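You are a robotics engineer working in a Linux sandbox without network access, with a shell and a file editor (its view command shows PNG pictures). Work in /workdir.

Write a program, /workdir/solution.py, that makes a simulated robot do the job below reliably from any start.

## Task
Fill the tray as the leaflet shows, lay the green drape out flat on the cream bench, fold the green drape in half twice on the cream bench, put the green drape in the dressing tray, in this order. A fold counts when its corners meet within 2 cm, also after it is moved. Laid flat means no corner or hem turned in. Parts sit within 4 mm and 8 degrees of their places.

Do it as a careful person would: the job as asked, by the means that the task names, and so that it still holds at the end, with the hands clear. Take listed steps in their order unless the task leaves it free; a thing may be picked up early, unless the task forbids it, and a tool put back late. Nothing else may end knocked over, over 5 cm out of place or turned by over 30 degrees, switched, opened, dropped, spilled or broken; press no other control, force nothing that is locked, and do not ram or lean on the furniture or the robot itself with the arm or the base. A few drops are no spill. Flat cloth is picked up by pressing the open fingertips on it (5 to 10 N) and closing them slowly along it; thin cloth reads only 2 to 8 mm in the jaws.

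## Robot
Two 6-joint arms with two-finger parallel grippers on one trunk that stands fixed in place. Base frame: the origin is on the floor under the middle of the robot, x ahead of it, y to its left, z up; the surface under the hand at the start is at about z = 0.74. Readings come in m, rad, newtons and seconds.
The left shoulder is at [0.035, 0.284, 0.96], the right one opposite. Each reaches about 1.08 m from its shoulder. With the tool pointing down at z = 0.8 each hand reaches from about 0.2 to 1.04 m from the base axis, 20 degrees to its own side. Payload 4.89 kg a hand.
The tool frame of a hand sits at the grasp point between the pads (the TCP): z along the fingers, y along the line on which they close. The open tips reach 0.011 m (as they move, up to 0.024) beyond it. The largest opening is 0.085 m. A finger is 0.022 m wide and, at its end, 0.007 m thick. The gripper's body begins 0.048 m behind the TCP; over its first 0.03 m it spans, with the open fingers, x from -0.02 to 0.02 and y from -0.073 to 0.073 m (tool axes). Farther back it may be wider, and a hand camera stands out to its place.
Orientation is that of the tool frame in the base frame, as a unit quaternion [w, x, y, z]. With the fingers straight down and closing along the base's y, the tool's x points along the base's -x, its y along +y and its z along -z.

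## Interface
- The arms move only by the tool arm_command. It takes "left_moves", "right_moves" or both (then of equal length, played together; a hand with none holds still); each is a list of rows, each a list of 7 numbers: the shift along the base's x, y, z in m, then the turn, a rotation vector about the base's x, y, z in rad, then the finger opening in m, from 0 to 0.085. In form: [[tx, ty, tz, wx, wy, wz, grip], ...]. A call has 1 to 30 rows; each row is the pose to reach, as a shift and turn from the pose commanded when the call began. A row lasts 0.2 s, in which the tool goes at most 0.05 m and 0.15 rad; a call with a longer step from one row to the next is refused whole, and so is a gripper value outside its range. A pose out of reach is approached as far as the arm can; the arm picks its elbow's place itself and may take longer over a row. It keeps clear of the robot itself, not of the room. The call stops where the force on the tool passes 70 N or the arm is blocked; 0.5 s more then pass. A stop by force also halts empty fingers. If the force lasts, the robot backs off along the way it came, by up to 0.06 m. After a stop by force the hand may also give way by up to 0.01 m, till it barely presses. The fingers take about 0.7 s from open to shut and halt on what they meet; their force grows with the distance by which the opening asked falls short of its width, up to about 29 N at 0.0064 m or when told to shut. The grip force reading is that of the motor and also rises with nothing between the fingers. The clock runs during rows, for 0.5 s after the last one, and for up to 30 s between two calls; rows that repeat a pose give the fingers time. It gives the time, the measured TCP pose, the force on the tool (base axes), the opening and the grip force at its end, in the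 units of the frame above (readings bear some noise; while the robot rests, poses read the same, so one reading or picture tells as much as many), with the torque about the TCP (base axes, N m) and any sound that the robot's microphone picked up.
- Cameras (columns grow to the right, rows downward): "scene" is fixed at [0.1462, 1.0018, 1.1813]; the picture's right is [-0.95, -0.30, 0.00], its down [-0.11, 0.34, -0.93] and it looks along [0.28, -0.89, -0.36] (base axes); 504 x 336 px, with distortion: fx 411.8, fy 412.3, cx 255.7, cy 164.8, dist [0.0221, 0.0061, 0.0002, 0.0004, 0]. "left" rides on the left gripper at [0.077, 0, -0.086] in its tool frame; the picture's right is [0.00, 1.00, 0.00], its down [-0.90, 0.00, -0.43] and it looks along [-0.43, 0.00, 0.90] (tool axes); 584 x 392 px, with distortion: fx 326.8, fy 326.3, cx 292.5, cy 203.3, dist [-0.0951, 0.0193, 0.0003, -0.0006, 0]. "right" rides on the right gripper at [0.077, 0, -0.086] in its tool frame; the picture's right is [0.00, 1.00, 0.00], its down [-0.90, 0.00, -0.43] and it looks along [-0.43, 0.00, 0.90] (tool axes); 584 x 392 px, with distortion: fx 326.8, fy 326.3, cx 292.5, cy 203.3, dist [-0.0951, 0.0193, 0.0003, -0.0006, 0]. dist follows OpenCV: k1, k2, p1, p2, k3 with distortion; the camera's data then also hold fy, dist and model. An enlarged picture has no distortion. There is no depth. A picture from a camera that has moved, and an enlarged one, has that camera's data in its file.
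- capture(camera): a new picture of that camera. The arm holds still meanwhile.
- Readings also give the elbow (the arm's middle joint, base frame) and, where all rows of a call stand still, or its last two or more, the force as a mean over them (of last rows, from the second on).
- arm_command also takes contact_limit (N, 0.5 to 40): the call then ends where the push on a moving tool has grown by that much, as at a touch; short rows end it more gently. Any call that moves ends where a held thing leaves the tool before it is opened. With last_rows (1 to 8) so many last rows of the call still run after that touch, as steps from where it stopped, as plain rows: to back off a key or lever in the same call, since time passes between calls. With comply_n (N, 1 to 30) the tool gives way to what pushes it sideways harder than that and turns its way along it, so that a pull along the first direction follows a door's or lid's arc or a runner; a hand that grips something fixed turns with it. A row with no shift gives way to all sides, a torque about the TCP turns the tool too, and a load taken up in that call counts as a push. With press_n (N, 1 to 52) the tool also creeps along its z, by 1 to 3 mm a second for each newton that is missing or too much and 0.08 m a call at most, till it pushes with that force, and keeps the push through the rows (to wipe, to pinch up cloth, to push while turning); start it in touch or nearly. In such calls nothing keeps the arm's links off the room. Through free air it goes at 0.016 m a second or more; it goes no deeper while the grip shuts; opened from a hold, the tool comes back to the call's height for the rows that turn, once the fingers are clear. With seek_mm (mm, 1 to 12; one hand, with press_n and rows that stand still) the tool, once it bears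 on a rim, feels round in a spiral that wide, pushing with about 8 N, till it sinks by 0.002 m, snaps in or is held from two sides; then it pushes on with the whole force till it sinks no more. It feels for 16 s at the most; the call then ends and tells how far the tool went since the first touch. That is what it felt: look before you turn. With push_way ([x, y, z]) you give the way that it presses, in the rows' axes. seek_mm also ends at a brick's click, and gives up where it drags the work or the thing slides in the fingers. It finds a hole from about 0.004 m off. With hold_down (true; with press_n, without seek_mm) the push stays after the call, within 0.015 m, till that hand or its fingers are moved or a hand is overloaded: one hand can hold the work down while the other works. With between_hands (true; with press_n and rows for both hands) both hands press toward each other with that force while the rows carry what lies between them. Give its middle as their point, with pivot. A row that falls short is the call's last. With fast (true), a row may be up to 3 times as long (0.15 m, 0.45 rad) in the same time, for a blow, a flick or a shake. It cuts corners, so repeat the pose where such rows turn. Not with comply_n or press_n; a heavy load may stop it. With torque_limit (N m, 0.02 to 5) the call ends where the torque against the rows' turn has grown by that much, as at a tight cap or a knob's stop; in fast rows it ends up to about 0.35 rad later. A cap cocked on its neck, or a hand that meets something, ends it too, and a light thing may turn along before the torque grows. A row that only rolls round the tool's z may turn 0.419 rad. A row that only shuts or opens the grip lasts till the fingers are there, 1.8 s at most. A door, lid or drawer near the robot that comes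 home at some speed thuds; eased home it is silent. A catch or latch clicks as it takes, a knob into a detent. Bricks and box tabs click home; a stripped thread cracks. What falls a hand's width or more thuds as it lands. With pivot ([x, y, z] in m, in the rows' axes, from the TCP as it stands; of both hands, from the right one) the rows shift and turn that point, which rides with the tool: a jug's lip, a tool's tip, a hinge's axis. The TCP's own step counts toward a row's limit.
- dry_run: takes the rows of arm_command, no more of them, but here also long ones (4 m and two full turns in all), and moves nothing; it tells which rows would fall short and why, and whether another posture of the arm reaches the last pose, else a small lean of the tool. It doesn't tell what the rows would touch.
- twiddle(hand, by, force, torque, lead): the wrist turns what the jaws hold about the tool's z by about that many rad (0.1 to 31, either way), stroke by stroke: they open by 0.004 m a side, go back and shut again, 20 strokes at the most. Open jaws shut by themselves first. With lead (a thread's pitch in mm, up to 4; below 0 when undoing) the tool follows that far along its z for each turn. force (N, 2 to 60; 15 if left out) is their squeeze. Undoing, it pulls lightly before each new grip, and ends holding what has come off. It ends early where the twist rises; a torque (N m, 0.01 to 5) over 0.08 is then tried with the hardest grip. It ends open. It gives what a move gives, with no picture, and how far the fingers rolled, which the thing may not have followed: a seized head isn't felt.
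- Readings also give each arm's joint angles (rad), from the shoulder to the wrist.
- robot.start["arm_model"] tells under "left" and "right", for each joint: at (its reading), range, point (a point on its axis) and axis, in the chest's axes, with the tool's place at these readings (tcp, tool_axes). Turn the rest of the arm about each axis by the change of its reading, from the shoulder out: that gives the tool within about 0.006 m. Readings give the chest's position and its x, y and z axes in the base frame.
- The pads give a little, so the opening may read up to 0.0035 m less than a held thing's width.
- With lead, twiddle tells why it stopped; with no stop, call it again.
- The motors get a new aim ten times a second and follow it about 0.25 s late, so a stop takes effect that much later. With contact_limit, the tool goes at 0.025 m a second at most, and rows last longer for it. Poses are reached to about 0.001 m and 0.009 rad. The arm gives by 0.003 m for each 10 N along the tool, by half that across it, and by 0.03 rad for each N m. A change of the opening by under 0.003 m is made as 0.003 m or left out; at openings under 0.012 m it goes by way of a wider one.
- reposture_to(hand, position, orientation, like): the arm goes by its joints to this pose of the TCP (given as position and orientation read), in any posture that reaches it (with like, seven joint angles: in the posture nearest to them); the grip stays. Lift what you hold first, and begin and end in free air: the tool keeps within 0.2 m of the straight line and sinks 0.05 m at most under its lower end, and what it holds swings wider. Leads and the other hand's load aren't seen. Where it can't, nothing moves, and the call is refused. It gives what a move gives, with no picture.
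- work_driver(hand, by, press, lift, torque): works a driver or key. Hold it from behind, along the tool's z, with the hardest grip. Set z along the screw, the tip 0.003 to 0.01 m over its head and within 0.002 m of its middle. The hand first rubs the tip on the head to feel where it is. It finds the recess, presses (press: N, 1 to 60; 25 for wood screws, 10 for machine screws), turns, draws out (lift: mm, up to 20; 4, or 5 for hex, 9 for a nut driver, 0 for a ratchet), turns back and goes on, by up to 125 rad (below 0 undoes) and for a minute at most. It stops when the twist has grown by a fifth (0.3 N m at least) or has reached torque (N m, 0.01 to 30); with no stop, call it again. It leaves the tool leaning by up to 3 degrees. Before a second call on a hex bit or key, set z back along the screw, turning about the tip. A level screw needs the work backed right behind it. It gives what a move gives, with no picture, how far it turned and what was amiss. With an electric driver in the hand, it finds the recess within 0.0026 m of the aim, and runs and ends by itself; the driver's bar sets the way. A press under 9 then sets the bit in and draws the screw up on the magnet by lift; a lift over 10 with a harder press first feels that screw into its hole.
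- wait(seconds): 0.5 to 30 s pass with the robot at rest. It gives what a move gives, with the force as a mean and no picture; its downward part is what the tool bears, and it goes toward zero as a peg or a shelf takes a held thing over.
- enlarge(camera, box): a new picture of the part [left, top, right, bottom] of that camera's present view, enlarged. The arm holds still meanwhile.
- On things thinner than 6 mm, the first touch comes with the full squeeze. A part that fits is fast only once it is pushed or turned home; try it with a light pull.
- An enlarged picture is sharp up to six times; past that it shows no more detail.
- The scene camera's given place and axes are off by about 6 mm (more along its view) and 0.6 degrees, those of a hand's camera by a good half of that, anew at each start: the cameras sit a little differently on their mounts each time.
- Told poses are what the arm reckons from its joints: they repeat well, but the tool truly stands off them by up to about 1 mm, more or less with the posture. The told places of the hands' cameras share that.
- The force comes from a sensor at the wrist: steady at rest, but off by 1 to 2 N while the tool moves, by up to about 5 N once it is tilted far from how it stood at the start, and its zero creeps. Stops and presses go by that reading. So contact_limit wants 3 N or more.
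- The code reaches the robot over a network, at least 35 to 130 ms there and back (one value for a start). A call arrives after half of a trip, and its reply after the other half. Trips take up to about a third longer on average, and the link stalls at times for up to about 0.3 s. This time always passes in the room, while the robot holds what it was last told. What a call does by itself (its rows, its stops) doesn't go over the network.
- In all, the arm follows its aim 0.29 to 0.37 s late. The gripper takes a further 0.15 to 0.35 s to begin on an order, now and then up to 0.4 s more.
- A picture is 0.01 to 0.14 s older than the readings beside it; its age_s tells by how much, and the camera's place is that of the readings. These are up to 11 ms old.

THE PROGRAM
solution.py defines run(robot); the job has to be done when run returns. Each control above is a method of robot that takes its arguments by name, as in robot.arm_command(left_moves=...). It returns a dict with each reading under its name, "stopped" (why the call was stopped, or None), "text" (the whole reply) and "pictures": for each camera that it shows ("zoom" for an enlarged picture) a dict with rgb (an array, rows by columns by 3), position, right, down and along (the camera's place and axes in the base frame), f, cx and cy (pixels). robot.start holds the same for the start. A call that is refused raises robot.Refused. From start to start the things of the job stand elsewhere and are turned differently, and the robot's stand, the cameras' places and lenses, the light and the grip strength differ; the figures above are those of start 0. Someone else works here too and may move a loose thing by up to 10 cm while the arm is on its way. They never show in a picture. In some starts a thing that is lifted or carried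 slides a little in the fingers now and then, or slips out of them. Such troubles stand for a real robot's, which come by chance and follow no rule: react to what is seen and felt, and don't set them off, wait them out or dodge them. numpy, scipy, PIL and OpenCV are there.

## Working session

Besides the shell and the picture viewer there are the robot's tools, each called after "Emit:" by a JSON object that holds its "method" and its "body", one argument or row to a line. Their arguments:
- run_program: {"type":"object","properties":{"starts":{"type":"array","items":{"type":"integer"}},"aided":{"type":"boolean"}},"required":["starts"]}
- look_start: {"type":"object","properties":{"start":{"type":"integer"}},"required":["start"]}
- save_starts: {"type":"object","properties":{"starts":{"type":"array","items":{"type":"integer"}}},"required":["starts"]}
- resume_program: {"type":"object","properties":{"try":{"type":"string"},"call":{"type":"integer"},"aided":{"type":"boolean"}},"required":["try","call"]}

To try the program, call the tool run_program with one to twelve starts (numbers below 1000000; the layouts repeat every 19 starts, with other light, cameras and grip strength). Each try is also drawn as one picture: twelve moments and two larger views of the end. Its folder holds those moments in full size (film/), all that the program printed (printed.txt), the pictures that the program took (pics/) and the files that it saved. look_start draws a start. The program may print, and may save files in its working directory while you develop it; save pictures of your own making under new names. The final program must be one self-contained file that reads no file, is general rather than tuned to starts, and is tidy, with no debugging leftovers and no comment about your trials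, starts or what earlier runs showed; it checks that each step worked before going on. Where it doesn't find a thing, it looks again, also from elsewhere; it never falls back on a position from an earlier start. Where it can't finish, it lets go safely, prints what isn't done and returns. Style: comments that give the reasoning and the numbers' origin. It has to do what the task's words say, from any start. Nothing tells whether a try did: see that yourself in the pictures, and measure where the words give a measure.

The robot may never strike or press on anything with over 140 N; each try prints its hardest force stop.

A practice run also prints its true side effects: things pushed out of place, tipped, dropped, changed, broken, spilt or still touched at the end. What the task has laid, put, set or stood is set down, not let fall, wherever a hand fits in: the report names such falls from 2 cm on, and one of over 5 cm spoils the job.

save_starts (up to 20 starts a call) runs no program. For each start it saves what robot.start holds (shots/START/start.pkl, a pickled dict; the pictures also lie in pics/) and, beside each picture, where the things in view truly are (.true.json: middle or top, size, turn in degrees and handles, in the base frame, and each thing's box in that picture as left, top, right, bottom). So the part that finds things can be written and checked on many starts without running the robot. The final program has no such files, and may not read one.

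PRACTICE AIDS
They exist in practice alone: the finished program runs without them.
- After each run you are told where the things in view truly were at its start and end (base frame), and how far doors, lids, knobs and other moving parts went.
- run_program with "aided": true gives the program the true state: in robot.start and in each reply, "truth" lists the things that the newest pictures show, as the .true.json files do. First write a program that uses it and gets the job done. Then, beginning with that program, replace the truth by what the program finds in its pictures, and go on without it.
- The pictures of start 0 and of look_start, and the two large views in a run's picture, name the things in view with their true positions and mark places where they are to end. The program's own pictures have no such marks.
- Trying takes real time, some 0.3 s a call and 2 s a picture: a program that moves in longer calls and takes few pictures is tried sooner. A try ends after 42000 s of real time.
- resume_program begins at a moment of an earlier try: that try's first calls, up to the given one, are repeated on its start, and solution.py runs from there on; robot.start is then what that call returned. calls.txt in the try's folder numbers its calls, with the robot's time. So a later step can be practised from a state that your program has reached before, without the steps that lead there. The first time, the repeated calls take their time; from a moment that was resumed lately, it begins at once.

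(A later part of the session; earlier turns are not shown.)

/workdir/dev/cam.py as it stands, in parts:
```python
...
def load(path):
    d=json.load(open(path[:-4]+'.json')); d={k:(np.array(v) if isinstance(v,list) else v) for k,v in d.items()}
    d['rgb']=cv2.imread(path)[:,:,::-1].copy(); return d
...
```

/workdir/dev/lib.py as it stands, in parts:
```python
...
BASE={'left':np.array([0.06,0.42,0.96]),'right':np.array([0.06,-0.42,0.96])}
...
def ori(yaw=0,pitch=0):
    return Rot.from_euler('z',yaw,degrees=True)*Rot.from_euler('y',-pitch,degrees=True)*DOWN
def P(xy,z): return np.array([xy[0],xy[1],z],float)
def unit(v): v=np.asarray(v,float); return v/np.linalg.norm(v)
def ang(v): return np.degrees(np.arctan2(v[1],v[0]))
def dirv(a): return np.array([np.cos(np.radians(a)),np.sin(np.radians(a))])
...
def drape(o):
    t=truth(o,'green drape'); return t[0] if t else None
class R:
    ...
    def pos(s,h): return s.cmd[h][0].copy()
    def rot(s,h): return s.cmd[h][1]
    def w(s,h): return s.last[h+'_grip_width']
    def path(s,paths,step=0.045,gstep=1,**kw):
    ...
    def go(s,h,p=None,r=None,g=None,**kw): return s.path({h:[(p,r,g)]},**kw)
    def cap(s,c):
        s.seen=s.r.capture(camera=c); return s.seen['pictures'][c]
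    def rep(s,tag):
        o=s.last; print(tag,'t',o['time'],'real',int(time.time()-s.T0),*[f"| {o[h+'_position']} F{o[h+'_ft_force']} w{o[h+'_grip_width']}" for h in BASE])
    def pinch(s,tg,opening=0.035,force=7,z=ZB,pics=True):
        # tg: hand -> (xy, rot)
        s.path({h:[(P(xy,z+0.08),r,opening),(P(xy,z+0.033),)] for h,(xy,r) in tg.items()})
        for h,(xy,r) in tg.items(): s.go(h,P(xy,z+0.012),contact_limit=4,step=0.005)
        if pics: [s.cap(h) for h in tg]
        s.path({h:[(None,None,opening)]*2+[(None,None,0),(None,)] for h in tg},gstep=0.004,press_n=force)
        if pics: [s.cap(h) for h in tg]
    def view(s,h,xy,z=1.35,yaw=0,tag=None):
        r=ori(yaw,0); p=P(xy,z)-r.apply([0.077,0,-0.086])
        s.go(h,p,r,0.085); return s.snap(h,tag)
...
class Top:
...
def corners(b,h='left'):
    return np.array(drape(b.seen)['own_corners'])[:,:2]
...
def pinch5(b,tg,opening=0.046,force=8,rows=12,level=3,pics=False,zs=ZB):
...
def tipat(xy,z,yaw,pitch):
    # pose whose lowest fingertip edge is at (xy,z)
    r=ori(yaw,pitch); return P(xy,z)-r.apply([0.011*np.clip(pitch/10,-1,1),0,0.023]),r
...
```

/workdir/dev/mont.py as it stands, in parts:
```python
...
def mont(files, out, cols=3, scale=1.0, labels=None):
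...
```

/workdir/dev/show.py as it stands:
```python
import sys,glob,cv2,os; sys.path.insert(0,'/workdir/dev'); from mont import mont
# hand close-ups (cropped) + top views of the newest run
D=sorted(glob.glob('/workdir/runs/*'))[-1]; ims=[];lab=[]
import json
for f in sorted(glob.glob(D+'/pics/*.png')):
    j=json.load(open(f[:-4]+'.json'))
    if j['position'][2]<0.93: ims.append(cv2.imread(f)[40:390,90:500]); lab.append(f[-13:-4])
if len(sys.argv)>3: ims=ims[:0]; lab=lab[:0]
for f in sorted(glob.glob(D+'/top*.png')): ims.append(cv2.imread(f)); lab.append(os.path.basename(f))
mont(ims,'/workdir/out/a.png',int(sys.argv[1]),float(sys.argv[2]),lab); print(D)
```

Emit:
{"method": "run_program", "body": {
  "starts": [8]
}}

```text
start 8: the program ran to its end; ended at 7 s after 74 calls; force stops 0; side effects: none; picture: runs/017_start8/film.png
truly, at the start (base frame, m): steel gallipot middle [0.563, 0.042, 0.76], turned 68.0 degrees; steel gallipot middle [0.539, -0.19, 0.76], turned 112.0 degrees; small iodine vial middle [0.552, -0.042, 0.779], turned -107.0 degrees; small spirit vial middle [0.534, -0.306, 0.779], turned 164.0 degrees; capped suture tube middle [0.499, -0.391, 0.778], turned -130.0 degrees; green drape middle [0.751, 0.179, 0.759], its own corners [[0.721, 0.19, 0.741], [0.663, 0.083, 0.741], [0.805, 0.194, 0.741], [0.801, 0.321, 0.741]], 26% lying open; cream bench top [0.823, 0.021, 0.74], turned -90.0 degrees; dressing tray top [0.723, -0.164, 0.744], turned -90.0 degrees; dressing tray middle [0.723, -0.224, 0.751], turned -90.0 degrees; leaflet middle [0.986, -0.192, 0.873], turned -94.0 degrees
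truly, at the end (base frame, m): steel gallipot middle [0.563, 0.042, 0.76], turned 68.0 degrees; steel gallipot middle [0.539, -0.19, 0.76], turned 112.0 degrees; small iodine vial middle [0.552, -0.042, 0.779], turned -107.0 degrees; small spirit vial middle [0.534, -0.306, 0.779], turned 164.0 degrees; capped suture tube middle [0.499, -0.391, 0.778], turned -130.0 degrees; green drape middle [0.751, 0.179, 0.759], its own corners [[0.721, 0.19, 0.741], [0.663, 0.083, 0.741], [0.805, 0.194, 0.741], [0.801, 0.321, 0.741]], 26% lying open; cream bench top [0.823, 0.021, 0.74], turned -90.0 degrees; dressing tray top [0.723, -0.164, 0.744], turned -90.0 degrees; dressing tray middle [0.723, -0.224, 0.751], turned -90.0 degrees
 last 
[0.57 0.25] 15 15 ok
[0.57 0.25] 30 0 ok
[0.67 0.3 ] 180 0 right hand : row 1, 2 (row 1: joint 3 at its end (1 is at the shoulder); short by 0.053 m and 0.367 rad; no clear posture reaches the 
[0.67 0.3 ] 180 15 right hand : row 1, 2 (row 1: joint 3 at its end (1 is at the shoulder); short by 0.082 m and 0.576 rad; no clear posture reaches the 
[0.67 0.3 ] 165 0 right hand : row 1, 2 (row 1: joint 3 at its end (1 is at the shoulder); short by 0.035 m and 0.244 rad; no clear posture reaches the 
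[0.67 0.3 ] 165 15 right hand : row 1, 2 (row 1: joint 3 at its end (1 is at the shoulder); short by 0.057 m and 0.367 rad; no clear posture reaches the 
[0.67 0.3 ] 150 0 right hand : row 1, 2 (row 1: joint 3 at its end (1 is at the shoulder); short by 0.014 m and 0.087 rad; no clear posture reaches the 
[0.67 0.3 ] 150 15 right hand : row 1, 2 (row 1: joint 3 at its end (1 is at the shoulder); short by 0.03 m and 0.175 rad; no clear posture reaches the l
[0.67 0.3 ] 0 0 left hand : row 1, 2 (row 1: joint 6 at its end (1 is at the shoulder); short by 0.014 m and 0.175 rad; no clear posture reaches the l
[0.67 0.3 ] 0 15 left hand : row 1, 2 (row 1: joint 6 at its end (1 is at the shoulder); short by 0.013 m and 0.175 rad; no clear posture reaches the l
[0.67 0.3 ] 15 0 left hand : row 2 (row 2: the arm would meet the other arm; short by 0.05 m and 0.0 rad; another posture of the arm reaches the last p
[0.67 0.3 ] 15 15 ok
[0.67 0.3 ] 30 0 left hand : row 2 (row 2: the arm would meet the other arm; short by 0.013 m and 0.0 rad; another posture of the arm reaches the last 
[0.67 0.3 ] 30 15 ok
0.34 0.0 0.81 ok ok
0.34 0.0 0.97 ok ok
0.34 0.0 1.17 ok ok
0.34 0.1 0.81 ok ok
0.34 0.1 0.97 ok ok
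0.34 0.1 1.17 ok ok
0.32 0.0 0.81 ok ok
0.32 0.0 0.97 ok ok
0.32 0.0 1.17 ok ok
0.32 0.1 0.81 ok ok
0.32 0.1 0.97 ok ok
0.32 0.1 1.17 ok ok
0.3 0.0 0.81 left hand : row 1 (row 1: the arm would meet the robot's body; short by 0.009 m and 0.017 rad; no clear posture reaches the last pose  left hand : row 1 (row 1: the arm would meet the robot's body; short by 0.009 m and 0.017 rad; no clear posture reaches the last pose 
0.3 0.0 0.97 ok ok
0.3 0.0 1.17 ok ok
0.3 0.1 0.81 left hand : row 1 (row 1: the arm would meet the robot's body; short by 0.016 m and 0.035 rad; no clear posture reaches the last pose  left hand : row 1 (row 1: the arm would meet the robot's body; short by 0.016 m and 0.035 rad; no clear posture reaches the last pose 
0.3 0.1 0.97 ok ok
0.3 0.1 1.17 ok ok
```

```bash
cd /workdir; cut -c1-170 runs/017_start8/printed.txt | head -5
```

```text
[0.47 0.15] 180 0 ok
[0.47 0.15] 165 0 ok
[0.47 0.15] 150 0 ok
[0.47 0.15] 0 0 left hand : row 2 (row 2: the arm would meet the other arm; short by 0.053 m and 0.0 rad; another posture of the arm reaches the last 
[0.47 0.15] 0 15 ok
```

```bash
cd /workdir; head -40 runs/017_start8/printed.txt | cut -c1-95 | grep -v '^0\.3' | grep -v '0.67 0.3'
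```

```text
[0.47 0.15] 180 0 ok
[0.47 0.15] 165 0 ok
[0.47 0.15] 150 0 ok
[0.47 0.15] 0 0 left hand : row 2 (row 2: the arm would meet the other arm; short by 0.053 m an
[0.47 0.15] 0 15 ok
[0.47 0.15] 15 0 right hand : row 2 (row 2: the arm would meet the other arm; short by 0.006 m 
[0.47 0.15] 15 15 ok
[0.47 0.15] 30 0 ok
[0.47 0.3 ] 180 0 ok
[0.47 0.3 ] 165 0 ok
[0.47 0.3 ] 150 0 ok
[0.47 0.3 ] 0 0 left hand : row 1, 2 (row 1: joint 6 at its end (1 is at the shoulder); short b
[0.47 0.3 ] 0 15 left hand : row 1, 2 (row 1: joint 6 at its end (1 is at the shoulder); short 
[0.47 0.3 ] 15 0 left hand : row 2 (row 2: the arm would meet the other arm; short by 0.059 m a
[0.47 0.3 ] 15 15 ok
[0.47 0.3 ] 30 0 left hand : row 2 (row 2: the arm would meet the other arm; short by 0.011 m a
[0.47 0.3 ] 30 15 ok
[0.57 0.25] 180 0 ok
[0.57 0.25] 165 0 ok
[0.57 0.25] 150 0 ok
[0.57 0.25] 0 0 left hand : row 1, 2 (row 1: joint 6 at its end (1 is at the shoulder); short b
[0.57 0.25] 0 15 left hand : row 1, 2 (row 1: joint 6 at its end (1 is at the shoulder); short 
[0.57 0.25] 15 0 left hand : row 2 (row 2: the arm would meet the other arm; short by 0.046 m a
[0.57 0.25] 15 15 ok
[0.57 0.25] 30 0 ok
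```

```bash
cd /workdir
cat > dev/e13.py <<'E'
def draw(b,ys,oris,front,xend,L,z0=ZB,ztip=0.011,rim=None):
    # lift, hang in front of the edge, draw away over it
    T=lambda h,x,z:tipat([x,ys[h]],z,*oris[h])
    b.path({h:[T(h,front-0.035,ZB+L+0.03),T(h,front-0.035,ZB+L+0.03)] for h in ys},step=0.03)
    [b.cap(h) for h in ys]; print('hang',drape(b.seen)['own_corners'],[(b.w(h),b.last[h+'_ft_force']) for h in ys])
    b.path({h:[T(h,front-0.035,ZB+0.06),T(h,front+0.03,ZB+0.04),T(h,xend-0.03,z0+0.03),T(h,xend,z0+ztip)] for h in ys},step=0.03)
    [b.cap(h) for h in ys]
    b.path({h:[(None,None,0.05),(b.pos(h)+[0,0,0.06],)] for h in ys},gstep=0.017)
def run(robot):
    b=R(robot); b.c=np.array([0.823,0.021]); front=b.c[0]-0.365; cy=b.c[1]
    b.cap('left'); c=corners(b)
    FL,FR,NL,NR=c[1],c[0],c[2],c[3]; ml=(FL+NL)/2; mr=(FR+NR)/2; e=unit(ml-mr)
    pinch5(b,{'left':(ml-0.016*e,-90,0),'right':(mr+0.016*e,90,0)}); s=np.linalg.norm(b.pos('left')-b.pos('right'))
    b.path({h:[(P(b.pos(h),ZB+0.23),)] for h in BASE},step=0.03)
    draw(b,{'right':cy,'left':cy+s},{'left':(-90,0),'right':(90,0)},front,front+0.2,0.18)
    b.go('right',[0.5,-0.15,1.0],ori(0))
    b.view('left',[front+0.04,cy+0.2],1.3,tag='fold1'); b.rep('fold1'); c=corners(b)
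    near=c.mean(0); e=unit(c[2]-c[3]); n=np.array([e[1],-e[0]]); far=near+0.19*n; y=ang(n)
    pinch5(b,{'left':(far-0.010*n,y,-14),'right':(near+0.012*n,y,14)},pics=True,force=9,opening=0.064,rows=14); print(drape(b.seen)['own_corners'])
    tip=lambda h,t:b.pos(h)+b.rot(h).apply([0.011*np.sign(t),0,0.023])
    l,r=tip('left',-1),tip('right',1); m=(l+r)[:2]/2; s=np.linalg.norm(l-r)
    way=lambda sg:[tipat(m+sg*s/2*dirv(a),ZB+0.21,a,-14*sg) for a in (y,y+(90-y)/3,y+(90-y)*2/3,90)]
    b.path({'left':way(1),'right':way(-1)},step=0.03)
    draw(b,{'right':cy+0.01,'left':cy+0.01+s},{'left':(90,-14),'right':(90,14)},front,front+0.2,0.18,ztip=0.014)
    [b.cap(h) for h in BASE]
    b.go('right',[0.5,-0.15,1.0],ori(0))
    b.view('left',[front+0.04,cy+0.2],1.3,tag='fold2'); b.rep('fold2')
E
cat dev/lib.py dev/e13.py > solution.py
```

```text
(no output)
```

Emit:
{"method": "resume_program", "body": {
  "try": "012_start8",
  "call": 74,
  "aided": true
}}

```text
start 8: the program ran to its end; ended at 228 s after 43 calls; force stops 0; side effects: none; picture: runs/018_start8/film.png
truly, at the start (base frame, m): steel gallipot middle [0.563, 0.042, 0.76], turned 68.0 degrees; steel gallipot middle [0.539, -0.19, 0.76], turned 112.0 degrees; small iodine vial middle [0.552, -0.042, 0.779], turned -107.0 degrees; small spirit vial middle [0.534, -0.306, 0.779], turned 164.0 degrees; capped suture tube middle [0.499, -0.391, 0.778], turned -130.0 degrees; green drape middle [0.751, 0.179, 0.759], its own corners [[0.721, 0.19, 0.741], [0.663, 0.083, 0.741], [0.805, 0.194, 0.741], [0.801, 0.321, 0.741]], 26% lying open; cream bench top [0.823, 0.021, 0.74], turned -90.0 degrees; dressing tray top [0.723, -0.164, 0.744], turned -90.0 degrees; dressing tray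 middle [0.723, -0.224, 0.751], turned -90.0 degrees; leaflet middle [0.986, -0.192, 0.873], turned -94.0 degrees
truly, at the end (base frame, m): steel gallipot middle [0.714, -0.338, 0.764], turned 70.0 degrees; steel gallipot middle [0.539, -0.19, 0.76], turned 112.0 degrees; small iodine vial middle [0.804, -0.33, 0.783], turned -107.0 degrees; small spirit vial middle [0.534, -0.306, 0.779], turned 164.0 degrees; capped suture tube middle [0.499, -0.391, 0.778], turned -130.0 degrees; green drape middle [0.569, 0.148, 0.751], its own corners [[0.426, 0.16, 0.749], [0.443, 0.139, 0.747], [0.473, 0.031, 0.741], [0.506, 0.073, 0.741]], 29% lying open; cream bench top [0.823, 0.021, 0.74], turned -90.0 degrees; dressing tray top [0.723, -0.165, 0.744], turned -90.0 degrees; dressing tray middle [0.723, -0.225, 0.751], turned -90.0 degrees
  pinch {'left': (-90, 0, ['8N/9', '7N/3', '8N/3'], 0.0056), 'right': (90, 0, ['9N/16', '8N/-20', '9N/-4'], 0.0029)} close 10.7 s t 169.5 real 115
hang [[0.435, 0.0, 0.764], [0.456, 0.381, 0.785], [0.438, 0.404, 0.797], [0.425, 0.017, 0.763]] [(0.0029, [0.7, 0.4, -0.6]), (0.0024, [-0.3, -0.6, 0.3])]
  fold1 [[0.478, 0.004, 0.743], [0.483, 0.394, 0.741], [0.487, 0.404, 0.741], [0.474, 0.014, 0.745]] 0.5
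fold1 t 187.1 real 227 | [0.5741, 0.2216, 1.2113] F[-0.6, -0.2, 0.3] w0.0848 | [0.4988, -0.1509, 0.9958] F[0.4, 0.0, -0.4] w0.0496
  pinch {'left': (-2, -14, ['2N/71', '6N/-21', '7N/-8'], 0.0035), 'right': (-2, 14, ['12N/-11', '8N/-11', '8N/-13'], 0.0136)} close 10.4 s t 207.1 real 368
[[0.482, 0.028, 0.743], [0.49, 0.375, 0.741], [0.493, 0.382, 0.741], [0.479, 0.038, 0.746]]
hang [[0.467, 0.078, 0.741], [0.412, 0.136, 0.722], [0.442, 0.036, 0.767], [0.447, 0.033, 0.781]] [(0.0125, [-0.4, 0.3, 0.5]), (0.0035, [-0.3, -0.4, -0.1])]
  fold2 [[0.426, 0.16, 0.749], [0.443, 0.139, 0.747], [0.473, 0.031, 0.741], [0.506, 0.073, 0.741]] 0.29
fold2 t 227.6 real 481 | [0.574, 0.2212, 1.2105] F[-1.2, -0.6, 0.6] w0.0851 | [0.5004, -0.1504, 0.9948] F[-0.2, 0.3, -0.3] w0.0504
```

```bash
cd /workdir; rm -f out/a.png; sed -i 's/<0.93/<float(os.environ.get("Z",0.93))/' dev/show.py; Z=1.1 python3 dev/show.py 6 0.7
```

```text
/workdir/runs/018_start8
```

View /workdir/out/a.png

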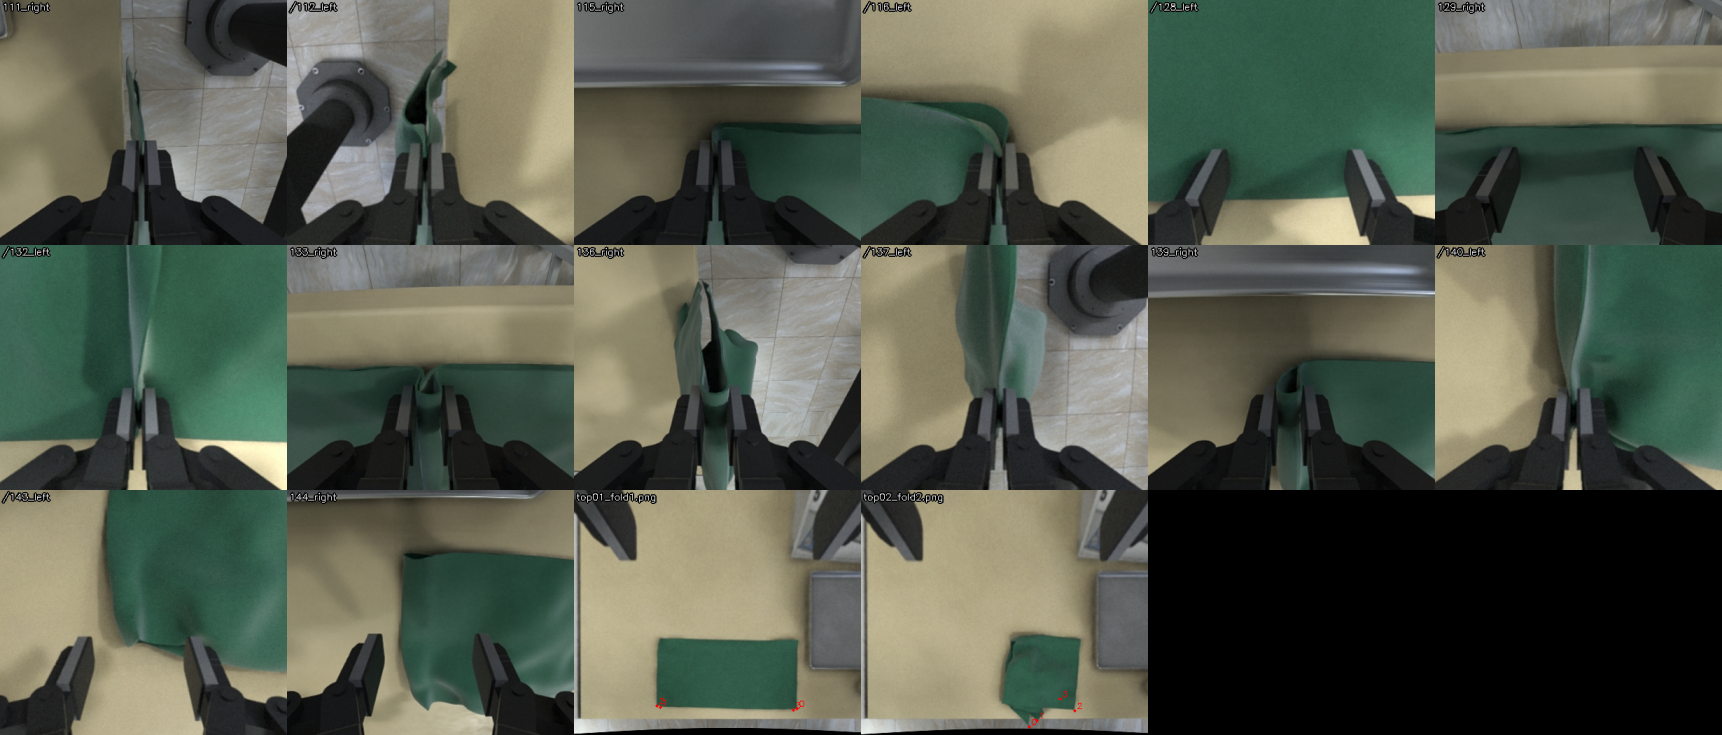

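```bash
cd /workdir; rm -f out/a.png; python3 - <<'E'
import sys,cv2,numpy as np; sys.path.insert(0,'dev'); from mont import mont
ims=[];lab=[]
for n in ('133_right','136_right','139_right','132_left','137_left','144_right'):
    im=cv2.imread(f'runs/018_start8/pics/{n}.png')[90:392,170:420]; im=(255*(im/255.)**0.6).astype(np.uint8); ims.append(im); lab.append(n)
mont(ims,'out/a.png',3,1.8,lab)
E
```

```text
(no output)
```

View /workdir/out/a.png

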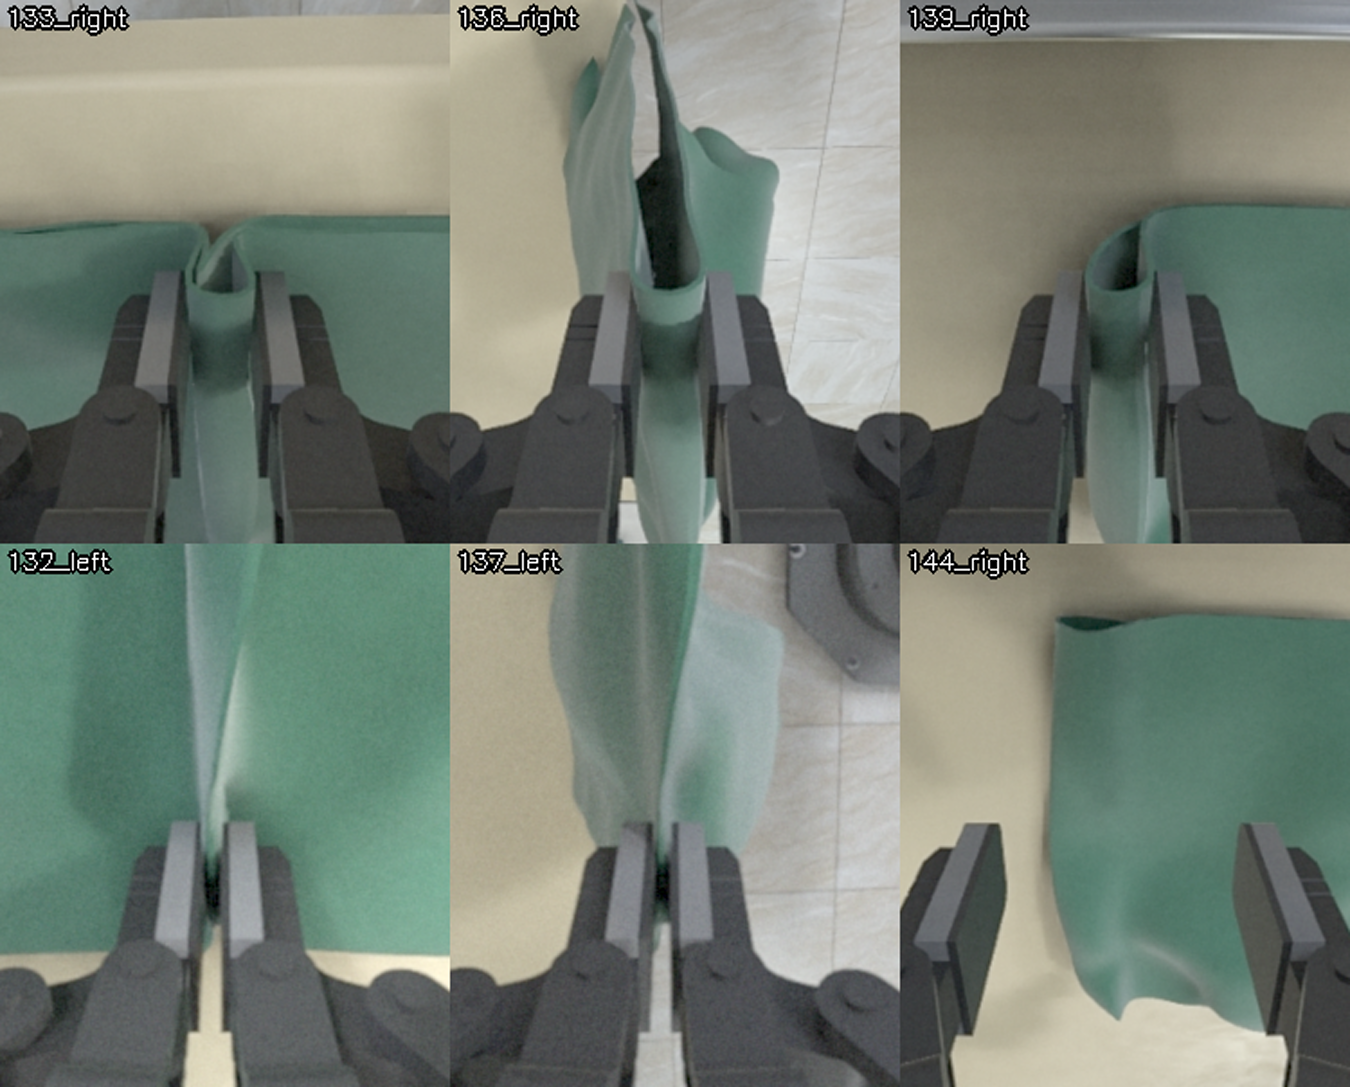

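```bash
cd /workdir
sed -n '88,106p' runs/018_start8/calls.txt
python3 - <<'E'
s=open('dev/e13.py').read()
head=s[:s.index('def run')]
open('dev/lib.py','a').write(head)
open('dev/e14.py','w').write('''
def run(robot):
    b=R(robot); b.c=np.array([0.823,0.021]); front=b.c[0]-0.365; cy=b.c[1]; b.g={'left':0,'right':0}; h='right'; b.rep('begin')
    p,r=b.pos(h),b.rot(h); tipp=p+r.apply([0.011,0,0.023])
    def turned(v): q=Rot.from_rotvec(np.radians(v)); return (tipp+q.apply(p-tipp)+[0,0,0.002],q*r)
    tests={'lateral':[(p+r.apply([0,0.005,0])+[0,0,0.002],),(p+r.apply([0,-0.005,0])+[0,0,0.002],),(p,)],
           'resqueeze':[(None,None,0.02),(None,None,0)],
           'twist':[turned([0,0,15]),turned([0,0,-15]),(p,r)],
           'roll':[turned([10,0,0]),turned([-10,0,0]),(p,r)],
           'along':[(p+[-0.006,0,0.004],),(p,)]}
    for k,v in tests.items():
        b.path({h:v+[(None,)]*2}); print(k,b.w(h),b.last['time'])
        if b.w(h)<0.006: break
    b.cap('right'); y=-2
    tip=lambda h,t:b.pos(h)+b.rot(h).apply([0.011*np.sign(t),0,0.023])
    l,r=tip('left',-1),tip('right',1); m=(l+r)[:2]/2; s=np.linalg.norm(l-r)
    if b.w(h)>0.006: return
    way=lambda sg:[tipat(m+sg*s/2*dirv(a),ZB+0.21,a,-14*sg) for a in (y,y+(90-y)/3,y+(90-y)*2/3,90)]
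    b.path({'left':way(1),'right':way(-1)},step=0.03)
    draw(b,{'right':cy+0.01,'left':cy+0.01+s},{'left':(90,-14),'right':(90,14)},front,front+0.2,0.18,ztip=0.014)
    [b.cap(h) for h in BASE]
    b.go('right',[0.5,-0.15,1.0],ori(0))
    b.view('left',[front+0.04,cy+0.2],1.3,tag='fold2'); b.rep('fold2')
''')
E
cat dev/lib.py dev/e14.py > solution.py
```

```text
88 178.9 s capture
89 178.9 s capture
90 181.4 s arm_command
91 184.3 s arm_command
92 187.1 s arm_command
93 187.2 s capture
94 190.3 s arm_command
95 192.3 s arm_command
96 193.2 s arm_command
97 194.8 s arm_command
98 195.6 s arm_command
99 196.7 s arm_command
100 196.8 s capture
101 196.8 s capture
102 207.1 s arm_command
103 207.2 s capture
104 207.2 s capture
105 211.7 s arm_command
106 213.8 s arm_command
```

Emit:
{"method": "resume_program", "body": {
  "try": "018_start8",
  "call": 104,
  "aided": true
}}

```text
start 8: the program ran to its end; ended at 219 s after 6 calls; force stops 0; side effects: drape is still touched; picture: runs/019_start8/film.png
truly, at the start (base frame, m): steel gallipot middle [0.563, 0.042, 0.76], turned 68.0 degrees; steel gallipot middle [0.539, -0.19, 0.76], turned 112.0 degrees; small iodine vial middle [0.552, -0.042, 0.779], turned -107.0 degrees; small spirit vial middle [0.534, -0.306, 0.779], turned 164.0 degrees; capped suture tube middle [0.499, -0.391, 0.778], turned -130.0 degrees; green drape middle [0.751, 0.179, 0.759], its own corners [[0.721, 0.19, 0.741], [0.663, 0.083, 0.741], [0.805, 0.194, 0.741], [0.801, 0.321, 0.741]], 26% lying open; cream bench top [0.823, 0.021, 0.74], turned -90.0 degrees; dressing tray top [0.723, -0.164, 0.744], turned -90.0 degrees; dressing tray middle [0.723, -0.224, 0.751], turned -90.0 degrees; leaflet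 middle [0.986, -0.192, 0.873], turned -94.0 degrees
truly, at the end (base frame, m): steel gallipot middle [0.714, -0.338, 0.764], turned 70.0 degrees; steel gallipot middle [0.539, -0.19, 0.76], turned 112.0 degrees; small iodine vial middle [0.804, -0.33, 0.783], turned -107.0 degrees; small spirit vial middle [0.534, -0.306, 0.779], turned 164.0 degrees; green drape middle [0.577, 0.204, 0.743], its own corners [[0.485, 0.025, 0.743], [0.493, 0.378, 0.741], [0.492, 0.38, 0.743], [0.481, 0.036, 0.746]], 45% lying open; cream bench top [0.823, 0.021, 0.74], turned -90.0 degrees; dressing tray top [0.723, -0.165, 0.744], turned -90.0 degrees
begin t 207.2 real 0 | [0.6553, 0.1976, 0.7673] F[-3.5, 0.7, 10.7] w0.0035 | [0.4965, 0.2032, 0.7678] F[0.9, 1.8, 9.0] w0.0136
lateral 0.0136 208.9
resqueeze 0.0128 212.0
twist 0.0128 214.7
roll 0.0128 217.1
along 0.0128 218.6
```

```bash
cd /workdir; rm -f out/a.png; Z=1.1 python3 dev/show.py 4 0.8
```

```text
/workdir/runs/019_start8
```

View /workdir/out/a.png

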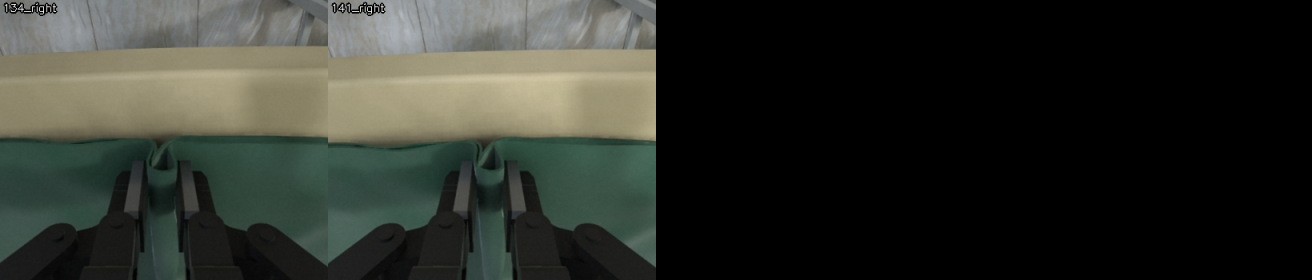

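```bash
cd /workdir; cat > dev/e15.py <<'E'
def run(robot):
    b=R(robot); b.c=np.array([0.823,0.021]); front=b.c[0]-0.365; cy=b.c[1]; h='right'
    b.go('left',[0.5,0.55,1.1])
    tests=[(0.20,0.046,0),(0.09,0.055,0),(0.31,0.055,20),(0.145,0.046,20),(0.255,0.064,20),(0.20,0.075,0),(0.09,0.064,-20),(0.31,0.05,0)]
    for y,op,yaw in tests:
        b.go(h,[front+0.06,y,0.9],ori(0)); pic=b.cap(h)
        T=Top(pic,(front-0.02,front+0.12,y-0.08,y+0.08),z=0.744); q=T.pts[np.abs(T.pts[:,1]-y)<0.004]; x=q[:,0].min()
        pinch5(b,{h:(np.array([x+0.010+0.03*abs(np.sin(np.radians(yaw))),y]),yaw,12)},force=9,opening=op,rows=int(op/0.0045)+1,level=2)
        p=b.pos(h); b.path({h:[(p+[0,0,0.05],),(None,),(None,)]},step=0.02); b.cap(h); print('TEST',y,op,yaw,b.w(h))
        b.go(h,p+[0,0,0.003],step=0.02); b.path({h:[(None,None,op+0.008)]},gstep=0.02,press_n=4,push_way=[0,0,-1]); b.go(h,b.pos(h)+[0,0,0.04])
    b.go('right',[0.5,-0.15,1.0],ori(0))
    b.view('left',[front+0.04,cy+0.2],1.3,tag='end'); b.rep('end')
E
cat dev/lib.py dev/e15.py > solution.py
```

```text
(no output)
```

Emit:
{"method": "resume_program", "body": {
  "try": "018_start8",
  "call": 93,
  "aided": true
}}

```text
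start 8: the program ran to its end; ended at 337 s after 88 calls; force stops 0; side effects: drape on the floor; picture: runs/020_start8/film.png
truly, at the start (base frame, m): steel gallipot middle [0.563, 0.042, 0.76], turned 68.0 degrees; steel gallipot middle [0.539, -0.19, 0.76], turned 112.0 degrees; small iodine vial middle [0.552, -0.042, 0.779], turned -107.0 degrees; small spirit vial middle [0.534, -0.306, 0.779], turned 164.0 degrees; capped suture tube middle [0.499, -0.391, 0.778], turned -130.0 degrees; green drape middle [0.751, 0.179, 0.759], its own corners [[0.721, 0.19, 0.741], [0.663, 0.083, 0.741], [0.805, 0.194, 0.741], [0.801, 0.321, 0.741]], 26% lying open; cream bench top [0.823, 0.021, 0.74], turned -90.0 degrees; dressing tray top [0.723, -0.164, 0.744], turned -90.0 degrees; dressing tray middle [0.723, -0.224, 0.751], turned -90.0 degrees; leaflet middle [0.986, -0.192, 0.873], turned -94.0 degrees
truly, at the end (base frame, m): steel gallipot middle [0.714, -0.338, 0.764], turned 70.0 degrees; steel gallipot middle [0.539, -0.19, 0.76], turned 112.0 degrees; small iodine vial middle [0.804, -0.33, 0.783], turned -107.0 degrees; small spirit vial middle [0.534, -0.306, 0.779], turned 164.0 degrees; capped suture tube middle [0.499, -0.391, 0.778], turned -130.0 degrees; green drape middle [0.462, 0.258, 0.018], its own corners [[0.51, 0.344, 0.004], [0.543, 0.362, 0.001], [0.481, 0.393, 0.001], [0.473, 0.273, 0.001]], 18% lying open; cream bench top [0.823, 0.021, 0.74], turned -90.0 degrees; dressing tray top [0.723, -0.165, 0.744], turned -90.0 degrees; dressing tray middle [0.723, -0.225, 0.751], turned -90.0 degrees
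  pinch {'right': (0, 12, ['9N/3'], 0.0045)} close 4.2 s t 199.1 real 44
TEST 0.2 0.046 0 0.004
  pinch {'right': (0, 12, ['11N/-2'], 0.0035)} close 6.0 s t 215.5 real 150
TEST 0.09 0.055 0 0.0035
  pinch {'right': (20, 12, ['10N/-1'], 0.0064)} close 10.0 s t 237.0 real 270
TEST 0.31 0.055 20 0.0045
  pinch {'right': (20, 12, ['11N/12', '8N/-6'], 0.0064)} close 8.3 s t 258.4 real 391
TEST 0.145 0.046 20 0.0035
stopped stopped in row 3 (right hand): the held thing left the tool; the commanded pose is now the
  pinch {'right': (20, 12, ['5N/4'], 0.0547)} close 1.6 s t 270.6 real 455
TEST 0.255 0.064 20 0.0
  pinch {'right': (0, 12, ['2N/20', '8N/-8'], 0.0045)} close 6.9 s t 291.2 real 545
TEST 0.2 0.075 0 0.0045
  pinch {'right': (-20, 12, ['6N/7'], 0.0115)} close 5.2 s t 307.7 real 612
TEST 0.09 0.064 -20 0.004
  pinch {'right': (0, 12, ['10N/0'], 0.0045)} close 6.3 s t 325.5 real 680
TEST 0.31 0.05 0 0.004
  end [[0.51, 0.344, 0.004], [0.543, 0.362, 0.001], [0.481, 0.393, 0.001], [0.473, 0.273, 0.001]] 0.18
end t 336.7 real 723 | [0.5748, 0.2203, 1.2134] F[-0.4, -0.1, 0.1] w0.0848 | [0.4994, -0.1497, 1.0006] F[0.4, 0.4, -0.1] w0.0584
```

```bash
cd /workdir; rm -f out/a.png; cat > dev/show2.py <<'E'
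import sys,glob,cv2,os,json,numpy as np; sys.path.insert(0,'/workdir/dev'); from mont import mont
# zoomed finger region of hand pictures with camera height in [z0,z1] + top views: cols scale z0 z1 [run]
D=sys.argv[5] if len(sys.argv)>5 else sorted(glob.glob('/workdir/runs/*'))[-1]; ims=[];lab=[]
for f in sorted(glob.glob(D+'/pics/*.png')):
    j=json.load(open(f[:-4]+'.json'))
    if float(sys.argv[3])<j['position'][2]<float(sys.argv[4]): ims.append((255*(cv2.imread(f)[60:392,140:450]/255.)**0.65).astype(np.uint8)); lab.append(os.path.basename(f)[:-4])
for f in sorted(glob.glob(D+'/top*.png')): ims.append(cv2.imread(f)[:,50:360]); lab.append(os.path.basename(f))
mont(ims,'/workdir/out/a.png',int(sys.argv[1]),float(sys.argv[2]),lab); print(D)
E
python3 dev/show2.py 5 1 0.8 0.95
```

```text
/workdir/runs/020_start8
```

View /workdir/out/a.png

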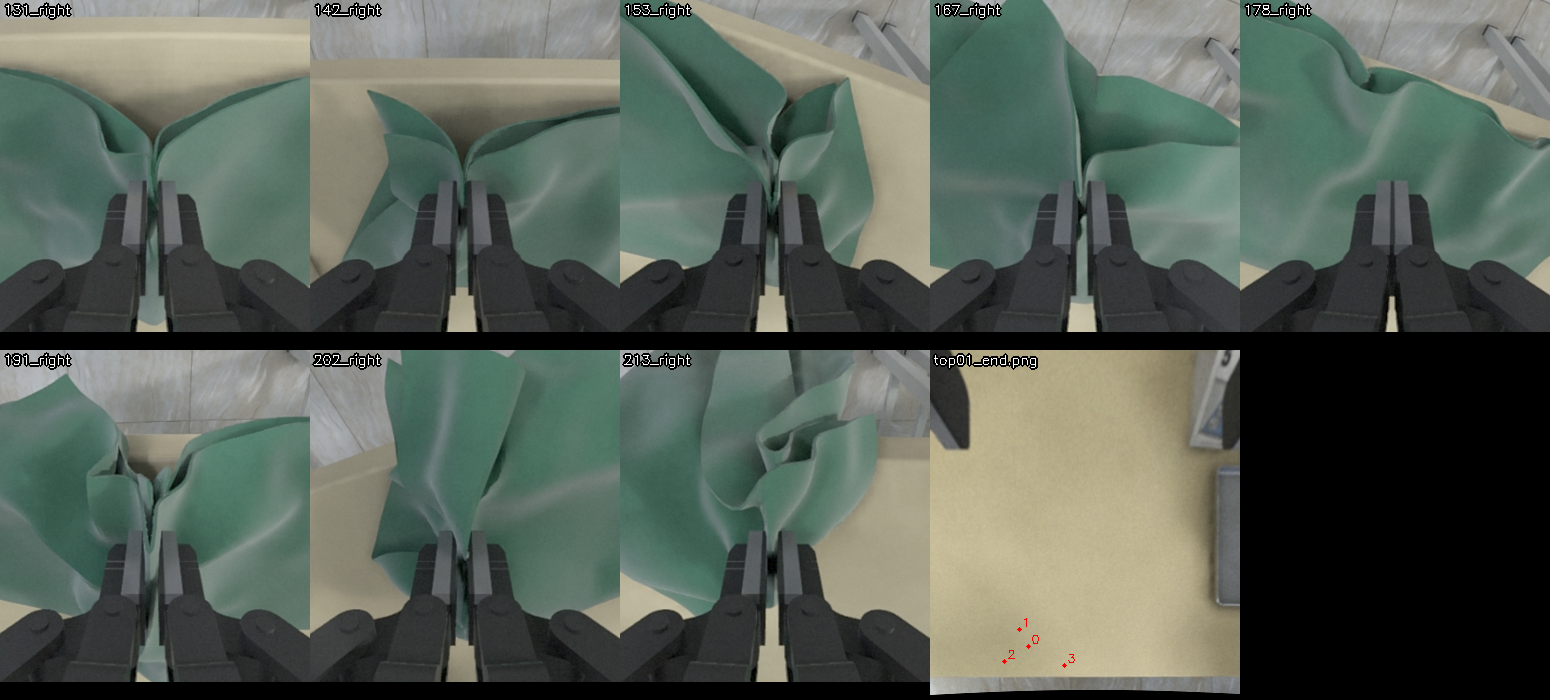

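```bash
cd /workdir
cat > dev/e16.py <<'E'
def run(robot):
    b=R(robot); b.c=np.array([0.823,0.021]); front=b.c[0]-0.365; cy=b.c[1]
    b.cap('left'); c=corners(b)
    near=c.mean(0); e=unit(c[2]-c[3]); n=np.array([e[1],-e[0]]); far=near+0.19*n; y=ang(n)
    pinch5(b,{'left':(far-0.012*n,y,-12),'right':(near+0.012*n,y,12)},force=9,opening=0.048,rows=12); print(drape(b.seen)['own_corners'])
    tip=lambda h,t:b.pos(h)+b.rot(h).apply([0.011*np.sign(t),0,0.023])
    l,r=tip('left',-1),tip('right',1); m=(l+r)[:2]/2; s=np.linalg.norm(l-r)
    way=lambda sg:[tipat(m+sg*s/2*dirv(a),ZB+0.21,a,-12*sg) for a in (y,y+(90-y)/3,y+(90-y)*2/3,90)]
    b.path({h:[(b.pos(h)+[0,0,0.18],)] for h in BASE},step=0.03)
    b.path({'left':way(1),'right':way(-1)},step=0.03)
    draw(b,{'right':cy+0.01,'left':cy+0.01+s},{'left':(90,-12),'right':(90,12)},front,front+0.21,0.18,ztip=0.014)
    [b.cap(h) for h in BASE]
    b.go('right',[0.5,-0.15,1.0],ori(0))
    pic=b.view('left',[front+0.04,cy+0.15],1.25,tag='fold2'); b.rep('fold2')
    T=Top(pic,(front-0.02,front+0.3,cy-0.1,cy+0.3),z=0.748); q=T.pts
    FL=q[np.argmax(q@[1,1])]; FR=q[np.argmax(q@[1,-1])]; e=unit(FL-FR); n=np.array([e[1],-e[0]]); y=ang(e); print(FL,FR)
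    pinch5(b,{'left':(FL-0.02*e-0.036*n,y-180,0),'right':(FR+0.02*e-0.036*n,y,0)},force=9,opening=0.05,rows=12,pics=True,zs=ZB+0.006); print(drape(b.seen)['own_corners'])
    s=np.linalg.norm(b.pos('left')-b.pos('right')); ty=cy-0.185; rim=front+0.13; L=0.145
    ys={'left':ty+s/2,'right':ty-s/2}; yw={'left':-90,'right':90}; T=lambda h,x,z:tipat([x,ys[h]],z,yw[h],0)
    b.path({h:[(b.pos(h)+[0,0,L+0.05],),T(h,rim-0.02,ZB+L+0.05),T(h,rim-0.02,ZB+L+0.05)] for h in BASE},step=0.03)
    [b.cap(h) for h in ys]; print('hang',drape(b.seen)['own_corners'],[b.w(h) for h in ys])
    r=L-0.02
    b.path({h:[T(h,rim+r*np.cos(a),0.762+r*np.sin(a)) for a in np.radians([98,75,55,35,15])]+[T(h,rim+0.16,0.775),T(h,rim+0.195,0.758)] for h in BASE},step=0.025)
    [b.cap(h) for h in ys]
    b.path({h:[(None,None,0.055),(b.pos(h)+[0,0,0.08],)] for h in ys},gstep=0.017)
    [b.cap(h) for h in ys]
    b.go('left',[0.55,0.3,1.05],ori(0)); b.c=b.c-[0,0.3]
    b.view('right',[front+0.12,ty],1.2,tag='tray'); b.rep('end')
E
cat dev/lib.py dev/e16.py > solution.py
```

```text
(no output)
```

Emit:
{"method": "resume_program", "body": {
  "try": "018_start8",
  "call": 93,
  "aided": true
}}

```text
start 8: the program ran to its end; ended at 267 s after 47 calls; force stops 0; side effects: none; picture: runs/021_start8/film.png
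truly, at the start (base frame, m): steel gallipot middle [0.563, 0.042, 0.76], turned 68.0 degrees; steel gallipot middle [0.539, -0.19, 0.76], turned 112.0 degrees; small iodine vial middle [0.552, -0.042, 0.779], turned -107.0 degrees; small spirit vial middle [0.534, -0.306, 0.779], turned 164.0 degrees; capped suture tube middle [0.499, -0.391, 0.778], turned -130.0 degrees; green drape middle [0.751, 0.179, 0.759], its own corners [[0.721, 0.19, 0.741], [0.663, 0.083, 0.741], [0.805, 0.194, 0.741], [0.801, 0.321, 0.741]], 26% lying open; cream bench top [0.823, 0.021, 0.74], turned -90.0 degrees; dressing tray top [0.723, -0.164, 0.744], turned -90.0 degrees; dressing tray middle [0.723, -0.224, 0.751], turned -90.0 degrees; leaflet middle [0.986, -0.192, 0.873], turned -94.0 degrees
truly, at the end (base frame, m): steel gallipot middle [0.714, -0.338, 0.764], turned 70.0 degrees; steel gallipot middle [0.539, -0.19, 0.76], turned 112.0 degrees; small iodine vial middle [0.804, -0.33, 0.783], turned -107.0 degrees; small spirit vial middle [0.534, -0.306, 0.779], turned 164.0 degrees; capped suture tube middle [0.499, -0.391, 0.778], turned -130.0 degrees; green drape middle [0.716, -0.162, 0.75], its own corners [[0.619, -0.247, 0.745], [0.619, -0.249, 0.746], [0.631, -0.261, 0.745], [0.686, -0.192, 0.745]], 25% lying open; cream bench top [0.823, 0.021, 0.74], turned -90.0 degrees; dressing tray top [0.723, -0.165, 0.744], turned -90.0 degrees; dressing tray middle [0.723, -0.225, 0.751], turned -90.0 degrees; leaflet middle [0.986, -0.192, 0.873], turned -94.0 degrees
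  pinch {'left': (-2, -12, ['5N/0', '7N/-9', '9N/-4'], 0.004), 'right': (-2, 12, ['11N/-11', '9N/16', '9N/7'], 0.0067)} close 10.7 s t 206.6 real 86
[[0.478, 0.004, 0.743], [0.483, 0.394, 0.741], [0.487, 0.404, 0.741], [0.474, 0.014, 0.745]]
hang [[0.453, 0.027, 0.756], [0.449, 0.035, 0.765], [0.427, 0.016, 0.771], [0.457, 0.023, 0.77]] [(0.0032, [-0.5, 0.1, -0.1]), (0.004, [-0.8, -0.3, 0.4])]
  fold2 [[0.473, 0.034, 0.741], [0.478, 0.027, 0.741], [0.477, 0.022, 0.744], [0.486, 0.027, 0.741]] 0.26
fold2 t 226.8 real 187 | [0.5735, 0.171, 1.1607] F[-0.5, -0.4, 0.4] w0.0851 | [0.4993, -0.1505, 0.9946] F[0.0, 0.4, -0.4] w0.0504
[0.68351443 0.20562829] [0.67264222 0.01030183]
  pinch {'left': (-93, 0, ['4N/21', '8N/3', '8N/12', '10N/-17'], 0.0077), 'right': (87, 0, ['8N/20', '9N/29', '9N/32', '10N/34'], 0.0077)} close 9.2 s t 248.0 real 326
[[0.485, 0.03, 0.742], [0.489, 0.024, 0.742], [0.498, 0.014, 0.744], [0.497, 0.023, 0.741]]
hang [[0.577, -0.25, 0.767], [0.574, -0.245, 0.776], [0.551, -0.261, 0.789], [0.595, -0.232, 0.749]] [0.0072, 0.0048]
  tray [[0.619, -0.247, 0.745], [0.619, -0.249, 0.746], [0.631, -0.261, 0.745], [0.686, -0.192, 0.745]] 0.25
end t 266.6 real 441 | [0.549, 0.3005, 1.046] F[-1.3, -0.8, 0.3] w0.0552 | [0.6532, -0.1649, 1.109] F[0.1, -0.3, 0.0] w0.0851
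```

```bash
cd /workdir; rm -f out/a.png; python3 dev/show2.py 6 0.9 0.8 1.1
```

```text
/workdir/runs/021_start8
```

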